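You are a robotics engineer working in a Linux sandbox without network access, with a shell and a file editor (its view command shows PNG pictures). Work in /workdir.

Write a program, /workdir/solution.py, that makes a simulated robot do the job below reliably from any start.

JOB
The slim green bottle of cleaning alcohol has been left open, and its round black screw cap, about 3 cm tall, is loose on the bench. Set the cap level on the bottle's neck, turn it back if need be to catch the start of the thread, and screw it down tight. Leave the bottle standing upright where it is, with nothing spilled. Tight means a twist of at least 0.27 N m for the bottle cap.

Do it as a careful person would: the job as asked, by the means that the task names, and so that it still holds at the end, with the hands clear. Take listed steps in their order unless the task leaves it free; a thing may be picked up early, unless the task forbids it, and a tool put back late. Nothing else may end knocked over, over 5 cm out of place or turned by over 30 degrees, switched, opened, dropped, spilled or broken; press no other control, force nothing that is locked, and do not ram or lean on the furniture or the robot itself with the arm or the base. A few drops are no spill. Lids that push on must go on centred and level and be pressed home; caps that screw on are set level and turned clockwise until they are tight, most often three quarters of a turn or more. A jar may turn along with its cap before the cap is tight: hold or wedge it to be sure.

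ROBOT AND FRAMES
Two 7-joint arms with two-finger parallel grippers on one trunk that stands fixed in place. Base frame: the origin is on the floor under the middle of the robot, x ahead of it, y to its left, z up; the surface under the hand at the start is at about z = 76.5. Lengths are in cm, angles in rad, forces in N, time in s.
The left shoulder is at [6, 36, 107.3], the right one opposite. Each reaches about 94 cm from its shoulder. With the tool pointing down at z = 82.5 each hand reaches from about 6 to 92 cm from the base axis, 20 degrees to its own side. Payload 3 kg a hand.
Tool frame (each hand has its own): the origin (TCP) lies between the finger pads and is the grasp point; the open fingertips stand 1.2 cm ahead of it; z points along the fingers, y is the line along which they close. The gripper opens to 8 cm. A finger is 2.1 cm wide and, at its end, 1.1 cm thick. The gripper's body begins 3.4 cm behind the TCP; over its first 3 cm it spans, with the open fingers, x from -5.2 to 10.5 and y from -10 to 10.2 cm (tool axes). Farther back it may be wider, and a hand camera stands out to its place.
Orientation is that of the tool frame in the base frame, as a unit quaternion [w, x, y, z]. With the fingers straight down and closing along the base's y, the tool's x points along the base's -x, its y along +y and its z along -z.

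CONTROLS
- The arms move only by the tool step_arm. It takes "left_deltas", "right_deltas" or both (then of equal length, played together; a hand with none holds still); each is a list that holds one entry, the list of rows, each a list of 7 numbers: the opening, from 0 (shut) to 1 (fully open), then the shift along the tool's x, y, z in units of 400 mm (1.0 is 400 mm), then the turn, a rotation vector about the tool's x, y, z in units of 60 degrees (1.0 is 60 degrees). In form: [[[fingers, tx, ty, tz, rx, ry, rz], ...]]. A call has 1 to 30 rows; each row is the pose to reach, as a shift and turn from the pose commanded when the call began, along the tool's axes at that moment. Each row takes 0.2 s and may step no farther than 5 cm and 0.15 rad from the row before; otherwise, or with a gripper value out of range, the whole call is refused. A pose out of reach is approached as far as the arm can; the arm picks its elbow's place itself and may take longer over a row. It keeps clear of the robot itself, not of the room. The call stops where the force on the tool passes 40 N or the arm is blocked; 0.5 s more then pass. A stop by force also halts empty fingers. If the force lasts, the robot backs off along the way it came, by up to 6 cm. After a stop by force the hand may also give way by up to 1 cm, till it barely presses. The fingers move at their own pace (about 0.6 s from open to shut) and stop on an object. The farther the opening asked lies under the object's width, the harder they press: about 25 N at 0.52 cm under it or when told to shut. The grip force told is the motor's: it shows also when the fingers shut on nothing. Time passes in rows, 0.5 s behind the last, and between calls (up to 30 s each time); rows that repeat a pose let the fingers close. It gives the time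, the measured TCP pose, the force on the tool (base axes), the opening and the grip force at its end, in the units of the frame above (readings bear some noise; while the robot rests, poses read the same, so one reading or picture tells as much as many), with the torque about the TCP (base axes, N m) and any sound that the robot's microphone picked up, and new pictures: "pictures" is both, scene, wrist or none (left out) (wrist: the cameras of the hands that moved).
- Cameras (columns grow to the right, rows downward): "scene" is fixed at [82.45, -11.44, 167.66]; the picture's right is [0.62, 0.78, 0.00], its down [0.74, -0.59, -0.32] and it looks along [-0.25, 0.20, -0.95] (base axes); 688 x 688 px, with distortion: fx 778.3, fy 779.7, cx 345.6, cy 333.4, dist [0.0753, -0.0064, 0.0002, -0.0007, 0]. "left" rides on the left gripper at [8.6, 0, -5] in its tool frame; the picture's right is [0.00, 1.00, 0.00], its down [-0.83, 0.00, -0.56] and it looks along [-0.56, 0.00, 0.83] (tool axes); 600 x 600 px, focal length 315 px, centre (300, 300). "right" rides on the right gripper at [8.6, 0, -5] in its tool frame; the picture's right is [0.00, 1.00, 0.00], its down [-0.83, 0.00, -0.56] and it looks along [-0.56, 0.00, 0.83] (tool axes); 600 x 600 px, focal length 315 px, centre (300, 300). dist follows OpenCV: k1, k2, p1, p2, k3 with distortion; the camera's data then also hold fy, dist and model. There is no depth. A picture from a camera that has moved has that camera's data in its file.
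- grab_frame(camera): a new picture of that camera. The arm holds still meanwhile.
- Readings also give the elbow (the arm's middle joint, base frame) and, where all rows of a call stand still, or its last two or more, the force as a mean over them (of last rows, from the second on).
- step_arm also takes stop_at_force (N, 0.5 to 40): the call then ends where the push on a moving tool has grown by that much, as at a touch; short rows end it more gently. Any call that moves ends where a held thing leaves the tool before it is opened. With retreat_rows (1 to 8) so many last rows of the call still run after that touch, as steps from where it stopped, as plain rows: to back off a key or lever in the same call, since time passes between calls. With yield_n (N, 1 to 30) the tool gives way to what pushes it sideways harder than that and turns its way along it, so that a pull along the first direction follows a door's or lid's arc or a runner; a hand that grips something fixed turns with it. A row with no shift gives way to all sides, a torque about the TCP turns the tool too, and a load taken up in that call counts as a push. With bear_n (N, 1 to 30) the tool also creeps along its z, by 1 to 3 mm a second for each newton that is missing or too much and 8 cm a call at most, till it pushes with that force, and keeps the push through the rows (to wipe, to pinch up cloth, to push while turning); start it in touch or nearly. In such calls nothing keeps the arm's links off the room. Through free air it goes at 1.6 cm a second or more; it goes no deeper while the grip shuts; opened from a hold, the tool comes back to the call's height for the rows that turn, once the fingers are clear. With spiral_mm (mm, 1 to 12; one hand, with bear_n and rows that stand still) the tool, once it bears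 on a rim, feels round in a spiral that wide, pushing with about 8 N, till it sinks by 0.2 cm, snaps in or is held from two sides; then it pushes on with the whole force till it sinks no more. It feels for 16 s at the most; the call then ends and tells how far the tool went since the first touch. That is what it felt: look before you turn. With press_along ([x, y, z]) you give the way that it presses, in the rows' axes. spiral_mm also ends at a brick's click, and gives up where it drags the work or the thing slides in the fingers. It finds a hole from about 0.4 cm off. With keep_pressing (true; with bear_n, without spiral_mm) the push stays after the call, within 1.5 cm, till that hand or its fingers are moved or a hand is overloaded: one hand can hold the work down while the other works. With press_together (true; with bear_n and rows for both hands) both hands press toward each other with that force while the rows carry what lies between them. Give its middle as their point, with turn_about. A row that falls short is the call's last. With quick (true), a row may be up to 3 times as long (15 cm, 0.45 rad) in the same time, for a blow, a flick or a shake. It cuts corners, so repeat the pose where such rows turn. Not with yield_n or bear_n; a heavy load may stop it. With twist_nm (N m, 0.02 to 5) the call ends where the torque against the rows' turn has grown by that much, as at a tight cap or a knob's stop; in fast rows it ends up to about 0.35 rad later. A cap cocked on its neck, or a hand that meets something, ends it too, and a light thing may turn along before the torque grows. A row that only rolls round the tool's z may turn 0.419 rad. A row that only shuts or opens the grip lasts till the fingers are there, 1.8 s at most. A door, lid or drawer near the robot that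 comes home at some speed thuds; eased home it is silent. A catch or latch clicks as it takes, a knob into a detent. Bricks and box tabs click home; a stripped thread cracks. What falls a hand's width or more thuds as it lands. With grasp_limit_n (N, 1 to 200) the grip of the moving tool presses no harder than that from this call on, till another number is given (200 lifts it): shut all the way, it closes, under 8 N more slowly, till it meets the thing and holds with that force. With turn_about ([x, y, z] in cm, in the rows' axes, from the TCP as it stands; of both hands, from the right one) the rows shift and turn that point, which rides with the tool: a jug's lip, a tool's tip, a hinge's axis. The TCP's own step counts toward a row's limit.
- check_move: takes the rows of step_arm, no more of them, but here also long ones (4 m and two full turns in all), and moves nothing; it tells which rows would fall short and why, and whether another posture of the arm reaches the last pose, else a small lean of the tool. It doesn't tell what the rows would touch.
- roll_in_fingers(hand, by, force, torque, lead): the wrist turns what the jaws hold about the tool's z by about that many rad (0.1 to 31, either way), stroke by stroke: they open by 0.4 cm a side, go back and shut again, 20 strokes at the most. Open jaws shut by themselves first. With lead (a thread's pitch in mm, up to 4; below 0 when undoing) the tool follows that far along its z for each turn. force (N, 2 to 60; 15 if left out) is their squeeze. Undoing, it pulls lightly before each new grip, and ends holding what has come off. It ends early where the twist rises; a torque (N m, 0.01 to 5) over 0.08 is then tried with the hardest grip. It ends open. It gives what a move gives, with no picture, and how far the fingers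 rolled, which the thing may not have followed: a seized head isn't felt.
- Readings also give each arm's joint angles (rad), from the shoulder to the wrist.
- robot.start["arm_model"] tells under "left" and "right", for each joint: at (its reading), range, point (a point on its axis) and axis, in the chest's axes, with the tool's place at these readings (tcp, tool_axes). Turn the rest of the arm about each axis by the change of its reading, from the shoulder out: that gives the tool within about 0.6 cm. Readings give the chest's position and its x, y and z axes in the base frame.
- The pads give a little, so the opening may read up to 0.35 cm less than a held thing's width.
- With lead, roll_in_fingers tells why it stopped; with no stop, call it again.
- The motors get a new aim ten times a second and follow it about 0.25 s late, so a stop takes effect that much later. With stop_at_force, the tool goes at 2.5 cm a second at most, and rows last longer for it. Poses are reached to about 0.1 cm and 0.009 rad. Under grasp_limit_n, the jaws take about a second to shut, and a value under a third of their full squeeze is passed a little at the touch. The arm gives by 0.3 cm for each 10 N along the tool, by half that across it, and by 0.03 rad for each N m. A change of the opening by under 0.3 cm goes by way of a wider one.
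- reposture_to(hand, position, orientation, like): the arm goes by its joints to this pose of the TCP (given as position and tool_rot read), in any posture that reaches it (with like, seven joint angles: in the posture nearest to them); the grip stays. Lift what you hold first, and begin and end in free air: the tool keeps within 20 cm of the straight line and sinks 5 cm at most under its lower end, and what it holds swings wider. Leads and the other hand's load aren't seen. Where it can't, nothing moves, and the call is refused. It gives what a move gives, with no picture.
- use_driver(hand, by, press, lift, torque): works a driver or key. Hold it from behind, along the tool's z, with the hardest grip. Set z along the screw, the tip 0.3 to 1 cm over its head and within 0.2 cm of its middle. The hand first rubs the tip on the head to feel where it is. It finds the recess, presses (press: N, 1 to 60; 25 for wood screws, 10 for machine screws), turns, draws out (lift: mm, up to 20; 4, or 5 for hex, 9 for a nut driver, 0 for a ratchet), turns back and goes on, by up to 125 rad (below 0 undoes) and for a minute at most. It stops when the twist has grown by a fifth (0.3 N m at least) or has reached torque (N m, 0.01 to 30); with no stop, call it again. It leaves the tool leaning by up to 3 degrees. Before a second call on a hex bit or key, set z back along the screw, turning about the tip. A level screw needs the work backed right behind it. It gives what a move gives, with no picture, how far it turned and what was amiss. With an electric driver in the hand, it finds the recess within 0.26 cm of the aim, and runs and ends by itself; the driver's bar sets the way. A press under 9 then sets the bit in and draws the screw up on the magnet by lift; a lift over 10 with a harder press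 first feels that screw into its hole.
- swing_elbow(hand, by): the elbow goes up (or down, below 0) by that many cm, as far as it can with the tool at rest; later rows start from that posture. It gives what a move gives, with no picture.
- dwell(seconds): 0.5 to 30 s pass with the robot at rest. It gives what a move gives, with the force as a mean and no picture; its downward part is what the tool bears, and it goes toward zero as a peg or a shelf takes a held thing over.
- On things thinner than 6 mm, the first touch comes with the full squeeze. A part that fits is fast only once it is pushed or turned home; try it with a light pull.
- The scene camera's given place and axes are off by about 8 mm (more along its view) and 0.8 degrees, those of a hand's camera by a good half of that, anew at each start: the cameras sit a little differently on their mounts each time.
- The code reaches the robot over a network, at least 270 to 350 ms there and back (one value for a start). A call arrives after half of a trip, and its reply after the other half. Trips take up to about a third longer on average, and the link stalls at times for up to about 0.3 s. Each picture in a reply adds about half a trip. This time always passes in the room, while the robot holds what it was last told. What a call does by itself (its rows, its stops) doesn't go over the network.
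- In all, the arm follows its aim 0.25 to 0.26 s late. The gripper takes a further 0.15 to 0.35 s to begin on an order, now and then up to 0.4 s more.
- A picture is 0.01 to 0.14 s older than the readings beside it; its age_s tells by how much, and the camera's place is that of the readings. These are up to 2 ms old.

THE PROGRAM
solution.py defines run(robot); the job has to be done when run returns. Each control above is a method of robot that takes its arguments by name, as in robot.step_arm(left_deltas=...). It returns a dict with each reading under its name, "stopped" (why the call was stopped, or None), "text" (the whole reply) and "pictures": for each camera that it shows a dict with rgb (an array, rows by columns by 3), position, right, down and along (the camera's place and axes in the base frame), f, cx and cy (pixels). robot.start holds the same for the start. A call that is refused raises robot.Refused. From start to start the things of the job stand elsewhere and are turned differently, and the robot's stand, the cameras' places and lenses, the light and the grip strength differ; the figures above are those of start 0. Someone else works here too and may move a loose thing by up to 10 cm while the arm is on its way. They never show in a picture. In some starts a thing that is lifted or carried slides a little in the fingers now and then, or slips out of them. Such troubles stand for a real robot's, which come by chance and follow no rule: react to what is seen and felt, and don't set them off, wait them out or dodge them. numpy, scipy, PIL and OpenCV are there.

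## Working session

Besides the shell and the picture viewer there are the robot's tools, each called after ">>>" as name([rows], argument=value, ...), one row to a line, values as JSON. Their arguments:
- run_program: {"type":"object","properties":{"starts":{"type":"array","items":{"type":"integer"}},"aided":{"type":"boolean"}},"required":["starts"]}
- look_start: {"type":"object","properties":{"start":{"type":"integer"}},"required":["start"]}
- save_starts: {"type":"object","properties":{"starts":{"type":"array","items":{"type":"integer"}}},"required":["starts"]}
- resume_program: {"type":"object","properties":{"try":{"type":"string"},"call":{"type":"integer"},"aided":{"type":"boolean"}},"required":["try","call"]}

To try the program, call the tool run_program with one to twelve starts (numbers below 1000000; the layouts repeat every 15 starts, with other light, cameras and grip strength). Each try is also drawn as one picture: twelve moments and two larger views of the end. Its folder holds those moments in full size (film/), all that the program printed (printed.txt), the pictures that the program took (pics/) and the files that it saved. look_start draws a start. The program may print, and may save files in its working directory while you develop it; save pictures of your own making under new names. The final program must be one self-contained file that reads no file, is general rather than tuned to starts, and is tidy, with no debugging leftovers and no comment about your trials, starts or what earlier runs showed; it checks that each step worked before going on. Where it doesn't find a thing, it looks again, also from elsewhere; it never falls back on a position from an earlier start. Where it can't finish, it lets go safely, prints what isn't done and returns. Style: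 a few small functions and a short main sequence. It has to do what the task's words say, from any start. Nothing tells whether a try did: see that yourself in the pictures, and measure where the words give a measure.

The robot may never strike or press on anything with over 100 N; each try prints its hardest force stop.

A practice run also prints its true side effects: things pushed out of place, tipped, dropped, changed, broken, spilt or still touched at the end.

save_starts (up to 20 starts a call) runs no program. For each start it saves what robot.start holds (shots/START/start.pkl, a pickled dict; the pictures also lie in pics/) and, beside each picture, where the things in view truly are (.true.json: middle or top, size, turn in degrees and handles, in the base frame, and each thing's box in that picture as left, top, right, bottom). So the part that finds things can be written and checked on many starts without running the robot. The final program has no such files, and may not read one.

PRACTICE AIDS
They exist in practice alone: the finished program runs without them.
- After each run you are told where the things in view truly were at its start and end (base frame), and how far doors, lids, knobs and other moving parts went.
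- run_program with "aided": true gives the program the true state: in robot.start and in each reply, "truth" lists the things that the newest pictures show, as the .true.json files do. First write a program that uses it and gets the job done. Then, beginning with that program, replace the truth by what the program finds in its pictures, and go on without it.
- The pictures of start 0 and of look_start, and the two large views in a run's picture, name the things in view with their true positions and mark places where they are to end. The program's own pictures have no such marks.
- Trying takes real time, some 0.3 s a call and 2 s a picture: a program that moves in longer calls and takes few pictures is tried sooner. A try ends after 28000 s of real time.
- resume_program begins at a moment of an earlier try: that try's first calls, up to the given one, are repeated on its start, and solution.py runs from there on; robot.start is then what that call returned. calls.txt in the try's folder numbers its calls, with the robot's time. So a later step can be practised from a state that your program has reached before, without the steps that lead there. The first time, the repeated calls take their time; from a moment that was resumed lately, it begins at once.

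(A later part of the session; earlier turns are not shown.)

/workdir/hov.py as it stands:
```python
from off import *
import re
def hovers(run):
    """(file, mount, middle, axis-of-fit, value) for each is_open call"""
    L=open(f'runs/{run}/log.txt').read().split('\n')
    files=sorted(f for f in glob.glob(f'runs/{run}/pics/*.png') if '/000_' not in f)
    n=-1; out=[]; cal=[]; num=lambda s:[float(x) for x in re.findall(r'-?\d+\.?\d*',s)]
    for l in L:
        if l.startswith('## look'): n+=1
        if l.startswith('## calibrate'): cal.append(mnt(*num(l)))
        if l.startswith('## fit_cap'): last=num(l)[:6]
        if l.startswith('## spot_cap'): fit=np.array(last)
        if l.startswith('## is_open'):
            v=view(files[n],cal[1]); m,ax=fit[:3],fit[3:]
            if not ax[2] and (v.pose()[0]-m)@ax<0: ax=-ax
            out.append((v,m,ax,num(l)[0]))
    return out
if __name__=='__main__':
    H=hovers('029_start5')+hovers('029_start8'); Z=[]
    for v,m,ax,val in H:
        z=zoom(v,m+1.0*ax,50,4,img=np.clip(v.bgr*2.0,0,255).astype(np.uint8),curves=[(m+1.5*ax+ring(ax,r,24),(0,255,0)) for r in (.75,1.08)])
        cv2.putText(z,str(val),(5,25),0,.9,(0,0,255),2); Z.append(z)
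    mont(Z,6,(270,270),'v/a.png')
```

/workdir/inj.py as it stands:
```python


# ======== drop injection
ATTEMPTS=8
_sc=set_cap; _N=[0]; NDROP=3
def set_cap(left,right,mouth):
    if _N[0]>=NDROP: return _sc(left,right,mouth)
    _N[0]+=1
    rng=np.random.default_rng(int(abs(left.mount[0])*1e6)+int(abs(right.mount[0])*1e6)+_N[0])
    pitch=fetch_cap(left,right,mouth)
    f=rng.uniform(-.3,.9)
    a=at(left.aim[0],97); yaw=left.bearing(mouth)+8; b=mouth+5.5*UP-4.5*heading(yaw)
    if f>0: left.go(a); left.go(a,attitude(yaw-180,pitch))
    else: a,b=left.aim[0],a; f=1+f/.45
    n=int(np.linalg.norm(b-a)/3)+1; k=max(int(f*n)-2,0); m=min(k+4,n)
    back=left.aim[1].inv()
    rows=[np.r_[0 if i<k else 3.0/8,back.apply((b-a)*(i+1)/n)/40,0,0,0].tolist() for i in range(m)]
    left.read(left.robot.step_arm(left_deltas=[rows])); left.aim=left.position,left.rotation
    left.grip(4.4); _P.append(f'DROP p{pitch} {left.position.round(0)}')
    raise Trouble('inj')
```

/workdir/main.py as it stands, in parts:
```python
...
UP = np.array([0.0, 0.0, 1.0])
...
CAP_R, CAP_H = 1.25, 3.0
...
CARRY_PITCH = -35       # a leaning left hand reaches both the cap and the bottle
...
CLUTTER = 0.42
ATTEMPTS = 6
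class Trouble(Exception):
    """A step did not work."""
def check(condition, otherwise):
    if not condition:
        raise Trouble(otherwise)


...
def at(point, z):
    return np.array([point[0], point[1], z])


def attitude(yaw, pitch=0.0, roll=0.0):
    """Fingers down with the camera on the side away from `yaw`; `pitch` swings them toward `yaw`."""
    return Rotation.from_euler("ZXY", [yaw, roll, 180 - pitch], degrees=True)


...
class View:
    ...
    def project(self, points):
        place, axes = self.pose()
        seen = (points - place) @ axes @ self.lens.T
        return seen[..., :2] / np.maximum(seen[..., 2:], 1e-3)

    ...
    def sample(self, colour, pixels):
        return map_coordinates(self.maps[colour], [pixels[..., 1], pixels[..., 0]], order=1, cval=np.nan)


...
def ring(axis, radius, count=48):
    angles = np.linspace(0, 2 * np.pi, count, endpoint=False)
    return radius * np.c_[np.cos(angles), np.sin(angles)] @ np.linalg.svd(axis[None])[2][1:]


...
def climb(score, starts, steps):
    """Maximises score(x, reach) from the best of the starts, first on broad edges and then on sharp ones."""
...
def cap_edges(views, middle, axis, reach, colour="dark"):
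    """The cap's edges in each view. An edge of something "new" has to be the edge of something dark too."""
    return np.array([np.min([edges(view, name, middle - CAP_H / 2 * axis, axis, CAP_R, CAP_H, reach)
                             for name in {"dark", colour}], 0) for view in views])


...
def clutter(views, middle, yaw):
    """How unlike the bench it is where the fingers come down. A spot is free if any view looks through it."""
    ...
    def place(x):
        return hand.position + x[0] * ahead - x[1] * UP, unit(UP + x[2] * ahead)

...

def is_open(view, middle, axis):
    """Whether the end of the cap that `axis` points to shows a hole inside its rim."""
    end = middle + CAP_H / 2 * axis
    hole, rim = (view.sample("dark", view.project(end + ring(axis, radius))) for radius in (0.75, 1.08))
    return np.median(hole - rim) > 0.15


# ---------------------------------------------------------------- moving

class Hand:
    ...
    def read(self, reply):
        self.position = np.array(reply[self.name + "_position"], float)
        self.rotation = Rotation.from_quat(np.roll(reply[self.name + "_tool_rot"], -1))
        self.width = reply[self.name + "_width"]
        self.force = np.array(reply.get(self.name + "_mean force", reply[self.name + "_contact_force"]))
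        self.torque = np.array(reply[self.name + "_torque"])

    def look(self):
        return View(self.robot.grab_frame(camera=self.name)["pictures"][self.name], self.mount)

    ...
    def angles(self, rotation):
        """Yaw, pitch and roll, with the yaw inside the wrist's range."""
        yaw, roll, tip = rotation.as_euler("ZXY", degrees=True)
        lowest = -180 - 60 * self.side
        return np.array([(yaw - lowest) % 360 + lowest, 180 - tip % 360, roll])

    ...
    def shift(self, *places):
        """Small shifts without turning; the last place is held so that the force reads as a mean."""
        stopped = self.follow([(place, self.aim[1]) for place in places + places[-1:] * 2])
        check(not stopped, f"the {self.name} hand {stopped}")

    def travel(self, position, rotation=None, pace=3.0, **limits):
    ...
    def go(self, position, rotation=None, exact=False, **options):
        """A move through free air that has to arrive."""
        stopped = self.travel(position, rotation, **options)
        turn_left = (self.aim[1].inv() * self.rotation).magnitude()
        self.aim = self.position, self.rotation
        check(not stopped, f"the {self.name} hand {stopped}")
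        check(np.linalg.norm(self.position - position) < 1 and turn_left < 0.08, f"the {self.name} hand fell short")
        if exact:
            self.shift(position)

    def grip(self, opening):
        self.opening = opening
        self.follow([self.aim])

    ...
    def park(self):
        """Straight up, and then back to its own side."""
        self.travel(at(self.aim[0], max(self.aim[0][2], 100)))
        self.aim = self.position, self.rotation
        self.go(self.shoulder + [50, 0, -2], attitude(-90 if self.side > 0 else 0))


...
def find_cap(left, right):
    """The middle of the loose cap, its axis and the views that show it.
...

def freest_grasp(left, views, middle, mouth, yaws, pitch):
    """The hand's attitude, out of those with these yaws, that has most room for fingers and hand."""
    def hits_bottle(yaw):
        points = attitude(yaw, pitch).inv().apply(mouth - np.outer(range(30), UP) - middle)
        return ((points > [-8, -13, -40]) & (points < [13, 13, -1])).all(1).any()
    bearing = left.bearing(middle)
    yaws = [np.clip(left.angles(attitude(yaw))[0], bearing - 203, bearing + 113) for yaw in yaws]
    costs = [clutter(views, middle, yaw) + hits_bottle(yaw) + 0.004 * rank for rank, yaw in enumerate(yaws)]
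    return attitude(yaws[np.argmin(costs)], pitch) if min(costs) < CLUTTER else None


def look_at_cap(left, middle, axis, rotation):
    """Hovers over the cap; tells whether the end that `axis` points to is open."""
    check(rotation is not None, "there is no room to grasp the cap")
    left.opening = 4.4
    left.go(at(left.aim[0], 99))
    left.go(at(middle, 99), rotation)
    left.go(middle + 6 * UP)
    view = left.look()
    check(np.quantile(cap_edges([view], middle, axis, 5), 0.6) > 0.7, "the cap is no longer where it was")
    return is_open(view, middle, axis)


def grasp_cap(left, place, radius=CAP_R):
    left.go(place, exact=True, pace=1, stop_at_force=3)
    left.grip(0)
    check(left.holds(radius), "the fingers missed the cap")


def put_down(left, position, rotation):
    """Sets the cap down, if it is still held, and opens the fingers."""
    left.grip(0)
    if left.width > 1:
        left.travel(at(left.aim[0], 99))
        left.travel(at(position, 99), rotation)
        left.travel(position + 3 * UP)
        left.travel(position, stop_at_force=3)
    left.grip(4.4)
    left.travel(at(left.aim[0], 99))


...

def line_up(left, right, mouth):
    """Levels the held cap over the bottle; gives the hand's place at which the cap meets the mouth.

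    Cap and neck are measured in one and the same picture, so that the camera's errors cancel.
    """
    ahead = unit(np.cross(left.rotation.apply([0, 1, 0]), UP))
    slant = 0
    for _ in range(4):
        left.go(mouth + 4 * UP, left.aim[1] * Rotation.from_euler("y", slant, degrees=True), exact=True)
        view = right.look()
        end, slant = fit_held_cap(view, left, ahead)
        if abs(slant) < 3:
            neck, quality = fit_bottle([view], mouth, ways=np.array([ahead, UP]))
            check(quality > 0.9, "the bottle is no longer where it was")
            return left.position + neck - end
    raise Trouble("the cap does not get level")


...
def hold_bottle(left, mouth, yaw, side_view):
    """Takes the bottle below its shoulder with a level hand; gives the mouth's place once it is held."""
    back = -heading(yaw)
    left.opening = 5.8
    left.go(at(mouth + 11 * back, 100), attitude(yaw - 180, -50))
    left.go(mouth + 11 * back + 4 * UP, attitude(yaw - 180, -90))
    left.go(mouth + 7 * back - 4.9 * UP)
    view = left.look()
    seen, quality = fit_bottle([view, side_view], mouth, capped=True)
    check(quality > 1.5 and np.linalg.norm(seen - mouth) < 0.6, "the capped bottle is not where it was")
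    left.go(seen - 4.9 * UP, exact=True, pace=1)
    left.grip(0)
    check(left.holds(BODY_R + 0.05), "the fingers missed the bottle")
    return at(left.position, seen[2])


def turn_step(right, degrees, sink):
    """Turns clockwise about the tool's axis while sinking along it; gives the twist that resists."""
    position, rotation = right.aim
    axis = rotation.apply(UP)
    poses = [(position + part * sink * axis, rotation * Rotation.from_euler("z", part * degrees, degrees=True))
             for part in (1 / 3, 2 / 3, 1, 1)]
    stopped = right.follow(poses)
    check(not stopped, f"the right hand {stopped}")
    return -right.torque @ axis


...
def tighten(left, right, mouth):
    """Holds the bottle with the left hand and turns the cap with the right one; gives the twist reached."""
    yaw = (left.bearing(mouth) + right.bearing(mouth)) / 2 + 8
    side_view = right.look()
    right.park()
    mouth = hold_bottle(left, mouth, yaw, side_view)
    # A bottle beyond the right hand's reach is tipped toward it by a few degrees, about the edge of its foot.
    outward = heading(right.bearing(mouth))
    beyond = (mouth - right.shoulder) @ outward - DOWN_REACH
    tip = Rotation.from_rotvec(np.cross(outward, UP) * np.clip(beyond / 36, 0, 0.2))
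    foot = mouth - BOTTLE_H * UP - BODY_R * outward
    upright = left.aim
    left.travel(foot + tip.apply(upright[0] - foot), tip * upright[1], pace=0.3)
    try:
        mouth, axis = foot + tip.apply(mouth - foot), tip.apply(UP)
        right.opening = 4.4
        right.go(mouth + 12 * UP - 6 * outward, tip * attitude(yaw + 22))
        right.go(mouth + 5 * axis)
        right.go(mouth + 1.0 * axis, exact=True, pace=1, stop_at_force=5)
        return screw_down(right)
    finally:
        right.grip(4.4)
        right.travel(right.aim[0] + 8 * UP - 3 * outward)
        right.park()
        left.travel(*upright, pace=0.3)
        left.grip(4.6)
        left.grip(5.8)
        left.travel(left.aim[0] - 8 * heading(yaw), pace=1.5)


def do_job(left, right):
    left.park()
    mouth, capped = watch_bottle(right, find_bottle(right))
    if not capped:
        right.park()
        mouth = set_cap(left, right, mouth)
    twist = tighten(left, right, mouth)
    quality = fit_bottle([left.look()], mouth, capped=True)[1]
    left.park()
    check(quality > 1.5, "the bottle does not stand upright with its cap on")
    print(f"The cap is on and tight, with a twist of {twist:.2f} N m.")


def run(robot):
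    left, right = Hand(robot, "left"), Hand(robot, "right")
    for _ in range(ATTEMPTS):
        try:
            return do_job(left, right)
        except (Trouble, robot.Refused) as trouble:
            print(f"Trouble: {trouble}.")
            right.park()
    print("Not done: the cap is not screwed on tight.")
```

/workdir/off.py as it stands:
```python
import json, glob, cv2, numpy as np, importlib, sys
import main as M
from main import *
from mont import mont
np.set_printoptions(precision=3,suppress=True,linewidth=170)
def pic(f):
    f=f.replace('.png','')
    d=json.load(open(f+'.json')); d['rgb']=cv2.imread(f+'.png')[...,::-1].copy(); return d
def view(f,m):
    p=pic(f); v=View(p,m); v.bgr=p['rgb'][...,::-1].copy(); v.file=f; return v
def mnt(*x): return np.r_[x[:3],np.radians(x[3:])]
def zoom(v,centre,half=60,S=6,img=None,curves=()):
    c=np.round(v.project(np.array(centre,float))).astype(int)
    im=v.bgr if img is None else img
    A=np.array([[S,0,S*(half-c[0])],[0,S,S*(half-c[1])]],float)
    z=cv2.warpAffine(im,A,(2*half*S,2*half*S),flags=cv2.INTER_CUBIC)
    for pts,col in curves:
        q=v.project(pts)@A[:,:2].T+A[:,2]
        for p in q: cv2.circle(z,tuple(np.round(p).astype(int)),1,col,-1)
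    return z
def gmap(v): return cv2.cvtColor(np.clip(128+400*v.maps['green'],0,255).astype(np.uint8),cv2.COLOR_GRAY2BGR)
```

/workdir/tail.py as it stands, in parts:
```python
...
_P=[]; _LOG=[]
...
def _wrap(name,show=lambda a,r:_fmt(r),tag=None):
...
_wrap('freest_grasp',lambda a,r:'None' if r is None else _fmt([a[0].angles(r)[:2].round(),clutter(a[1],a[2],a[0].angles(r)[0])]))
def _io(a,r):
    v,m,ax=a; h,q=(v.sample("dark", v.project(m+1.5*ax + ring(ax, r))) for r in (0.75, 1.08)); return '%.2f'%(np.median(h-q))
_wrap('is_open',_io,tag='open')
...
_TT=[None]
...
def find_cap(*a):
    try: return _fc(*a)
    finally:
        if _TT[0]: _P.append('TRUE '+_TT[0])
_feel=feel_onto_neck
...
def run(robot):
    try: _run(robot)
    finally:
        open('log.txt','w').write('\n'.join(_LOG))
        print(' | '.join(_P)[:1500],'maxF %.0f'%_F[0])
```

View /workdir/v/a.png

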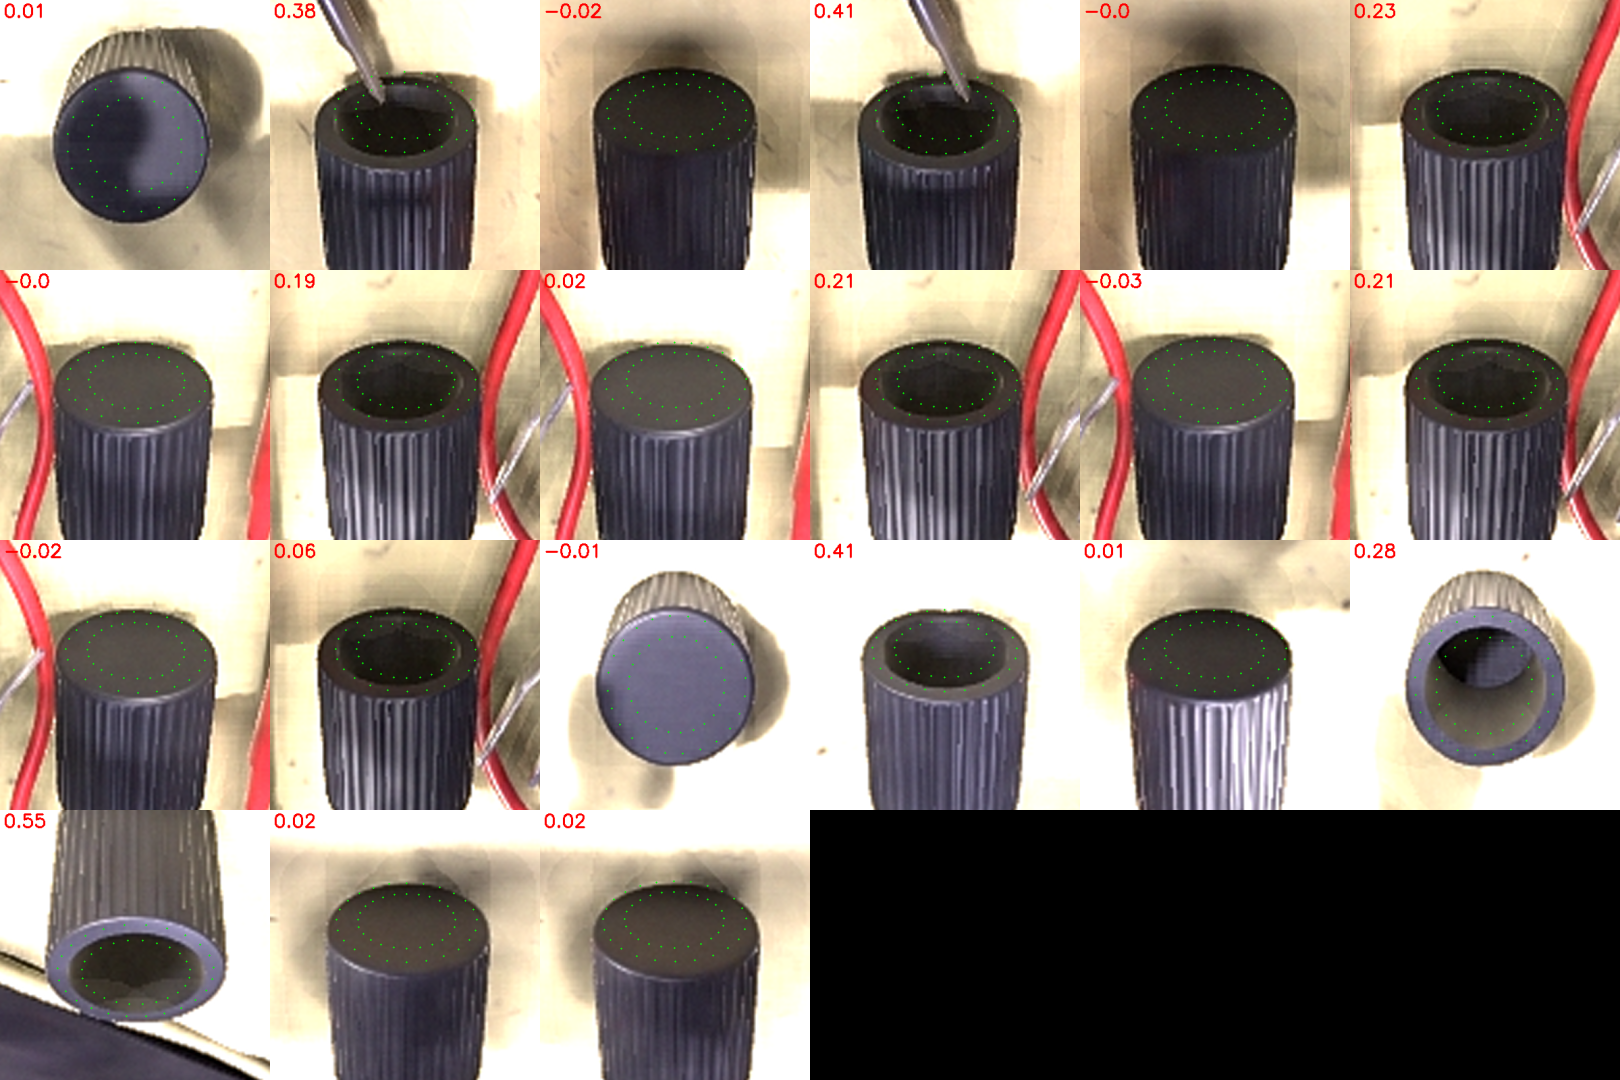

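```bash
cd /workdir; cat > t9.py <<'E'
from hov import *
H=hovers('029_start5')+hovers('029_start8')+hovers('029_start4')
for v,m,ax,val in H:
    x,q=climb(lambda x,r: cap_edges([v],at(x,m[2]),ax,r).mean(),[m[:2]],[.1,.1])
    e=at(x,m[2])+1.5*ax
    f=lambda r:v.sample('dark',v.project(e+ring(ax,r)))
    print(val,(x-m[:2]).round(2),round(q,2),*[round(float(np.median(f(a)-f(b))),2) for a,b in ((.75,1.08),(.6,1.05),(.5,1.05))])
E
python t9.py
```

```text
0.01 [-0.02  0.05] 1.34 0.07 0.08 0.11
0.38 [-0.19 -0.09] 2.01 0.44 0.56 0.6
-0.02 [-0.   -0.01] 2.14 -0.02 0.0 0.0
0.41 [-0.14 -0.08] 2.05 0.48 0.58 0.61
-0.0 [-0.01 -0.  ] 2.13 -0.0 -0.0 -0.0
0.23 [0.01 0.02] 1.96 0.24 0.29 0.29
-0.0 [-0.03 -0.06] 2.01 -0.02 -0.02 -0.02
0.19 [0.06 0.06] 1.98 0.28 0.29 0.33
0.02 [-0.03 -0.13] 2.06 -0.03 -0.03 -0.03
0.21 [0.04 0.03] 1.91 0.27 0.3 0.32
-0.03 [-0.02  0.  ] 1.94 -0.03 -0.03 -0.03
0.21 [-0.01  0.04] 1.94 0.25 0.28 0.3
-0.02 [ 0.   -0.03] 1.99 -0.03 -0.03 -0.04
0.06 [0.08 0.01] 1.95 0.18 0.29 0.33
-0.01 [-0.04 -0.01] 1.61 -0.01 -0.01 -0.02
0.41 [-0.01 -0.04] 2.11 0.39 0.44 0.45
0.01 [ 0.08 -0.  ] 2.02 -0.04 -0.03 -0.03
0.28 [-0.01 -0.03] 1.74 0.28 0.33 0.36
0.55 [-0.05 -0.05] 1.68 0.52 0.61 0.68
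0.02 [-0.1  -0.01] 2.1 -0.01 -0.01 -0.0
0.02 [-0.15 -0.02] 2.14 -0.02 -0.03 -0.02
-0.02 [-0.01  0.05] 1.64 0.02 0.01 0.01
```

```bash
cd /workdir; python - <<'E'
s=open('main.py').read()
def rep(a,b,n=1):
    global s
    assert s.count(a)==n,(a,s.count(a)); s=s.replace(a,b)
a=s.index('def is_open'); b=s.index('# ---------------------------------------------------------------- moving')
s=s[:a]+'''def is_open(view, middle, axis):
    """Whether the end of the cap that `axis` points to shows a hole inside its rim."""
    x = climb(lambda x, reach: cap_edges([view], at(x, middle[2]), axis, reach).mean(), [middle[:2]], [0.1, 0.1])[0]
    end = at(x, middle[2]) + CAP_H / 2 * axis
    hole, rim = (view.sample("dark", view.project(end + ring(axis, radius))) for radius in (0.6, 1.05))
    return np.median(hole - rim) > 0.17


'''+s[b:]
a=s.index('def freest_grasp'); b=s.index('def line_up')
s=s[:a]+'''def freest_grasp(left, views, middle, mouth, yaws, pitch):
    """The hand's attitude with most room for hand and fingers, if any has enough; early yaws are preferred."""
    def hits_bottle(yaw):
        points = attitude(yaw, pitch).inv().apply(mouth - np.outer(range(30), UP) - middle)
        return ((points > [-8, -13, -40]) & (points < [13, 13, -1])).all(1).any()
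    bearing = left.bearing(middle)
    yaws = [np.clip(left.angles(attitude(yaw))[0], bearing - 203, bearing + 113) for yaw in yaws]
    costs = np.array([clutter(views, middle, yaw) + 2 * hits_bottle(yaw) for yaw in yaws])
    best = np.argmin(costs + np.linspace(0, 0.07, len(yaws)))
    return attitude(yaws[best], pitch) if costs[best] < CLUTTER else None


def hover(left, middle, axis, rotation):
    """Brings the open fingers over the cap; tells whether the end that `axis` points to is open."""
    left.opening = 4.4
    left.go(at(left.aim[0], 99))
    left.go(at(middle, 99), rotation)
    left.go(middle + 6 * UP)
    view = left.look()
    check(np.quantile(cap_edges([view], middle, axis, 5), 0.6) > 0.7, "the cap is no longer where it was")
    return is_open(view, middle, axis)


def grasp_cap(left, place):
    """Tells whether the fingers came down far enough to take the cap."""
    left.travel(place, pace=1, stop_at_force=2)
    left.aim = left.position, left.rotation
    if left.position[2] > place[2] + 0.45:
        return False
    left.shift(at(place, left.position[2]))
    left.grip(0)
    check(left.width > 2, "the fingers missed the cap")
    return True


def put_down(left, position, rotation):
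    """Sets the cap down, if it is still held, and opens the fingers."""
    left.grip(0)
    if left.width > 1:
        left.travel(at(left.aim[0], 99))
        left.travel(at(position, 99), rotation)
        left.travel(position + 3 * UP)
        left.travel(position, stop_at_force=3)
    left.grip(4.4)


def fetch_cap(left, right, mouth):
    """Grasps the cap near its closed end; gives the hand's pitch at which the cap is level.

    A cap that is hemmed in is first brought to where it was first seen, and laid down if it is upside down.
    """
    for _ in range(3):
        middle, axis, views = find_cap(left, right)
        left.first_place = middle if left.first_place is None else left.first_place
        freest = partial(freest_grasp, left, views, middle, mouth)
        standing, along = axis[2] > 0, np.degrees(np.arctan2(axis[1], axis[0]))
        yaws = left.bearing(middle) - 170 + np.array(sorted(range(-30, 150, 10), key=abs))
        ways = ([(UP, freest(yaws, CARRY_PITCH))] if standing else
                [(axis, freest([along + 180], 0)), (-axis, freest([along], 0))])
        for end, rotation in ways:
            if rotation is not None and not hover(left, middle, end, rotation):
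                if grasp_cap(left, at(middle + 0.9 * end, middle[2] + (0.9 if standing else 0.6))):
                    return CARRY_PITCH if standing else -90
        rotation = freest(np.r_[yaws + 180, yaws] if standing else along + np.array([90, 270, 0, 180]), 15)
        check(rotation is not None, "there is no room to grasp the cap")
        upside_down = hover(left, middle, axis, rotation) and standing
        check(grasp_cap(left, middle + 0.6 * UP), "something is in the way of the fingers")
        put_down(left, left.first_place + 0.8 * UP, attitude(yaws[0], -50 if upside_down else 15))
        left.park()
    raise Trouble("the cap does not come to lie so that it can be grasped")


'''+s[b:]
rep('''        self.aim = self.position, self.rotation
        self.go(self.shoulder + [50, 0, -2], attitude(-90 if self.side > 0 else 0))
''','''        self.travel(self.shoulder + [50, 0, -2], attitude(-90 if self.side > 0 else 0))
        self.aim = self.position, self.rotation
''')
rep('''    left.park()
    mouth, capped = watch_bottle''','''    mouth, capped = watch_bottle''')
rep('''    left.park()
    check(quality > 1.5''','''    check(quality > 1.5''')
rep('''    for _ in range(ATTEMPTS):''','''    left.park()
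    for _ in range(ATTEMPTS):''')
rep('''            right.park()
    print("Not''','''        finally:
            right.park()
            left.park()
    print("Not''')
open('main.py','w').write(s)
t=open('tail.py').read()
t=t.replace("""def _io(a,r):
    v,m,ax=a; h,q=(v.sample("dark", v.project(m+1.5*ax + ring(ax, r))) for r in (0.75, 1.08)); return '%.2f'%(np.median(h-q))""","""def _io(a,r):
    v,m,ax=a; m=at(_Q[0][0],m[2]); h,q=(v.sample("dark", v.project(m+1.5*ax + ring(ax, r))) for r in (0.6, 1.05)); return '%.2f'%(np.median(h-q))""")
t=t.replace("_TW=[]","_wrap('put_down',lambda a,r:'',tag='put')\n_TW=[]")
t=t.replace("""        if _TT[0]: _P.append('TRUE '+_TT[0])""","""        if _TT[0]: _P.append('TRUE '+_TT[0]); _TT[0]=None""")
t=t.replace("print(' | '.join(_P)[:1500]","print(' | '.join(p for i,p in enumerate(_P) if p[:3]!='cap' or p[:14] not in [q[:14] for q in _P[:i]])[:1800]")
open('tail.py','w').write(t)
t=open('inj.py').read()
t=t.replace("ATTEMPTS=8","ATTEMPTS=6").replace("if f>0: left.go(a); left.go(a,attitude(yaw-180,pitch))","if f>0: left.go(a); left.go(a,attitude(yaw-180,-35))")
open('inj.py','w').write(t)
E
sed -i 's/check(not stopped, f"the {self.name} hand {stopped}")/check(not stopped, f"the {self.name} hand was stopped")/; s/check(not stopped, f"the right hand {stopped}")/check(not stopped, "the right hand was stopped")/' main.py
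cat main.py tail.py inj.py > solution.py; python -c "import solution"
```

```text
(no output)
```

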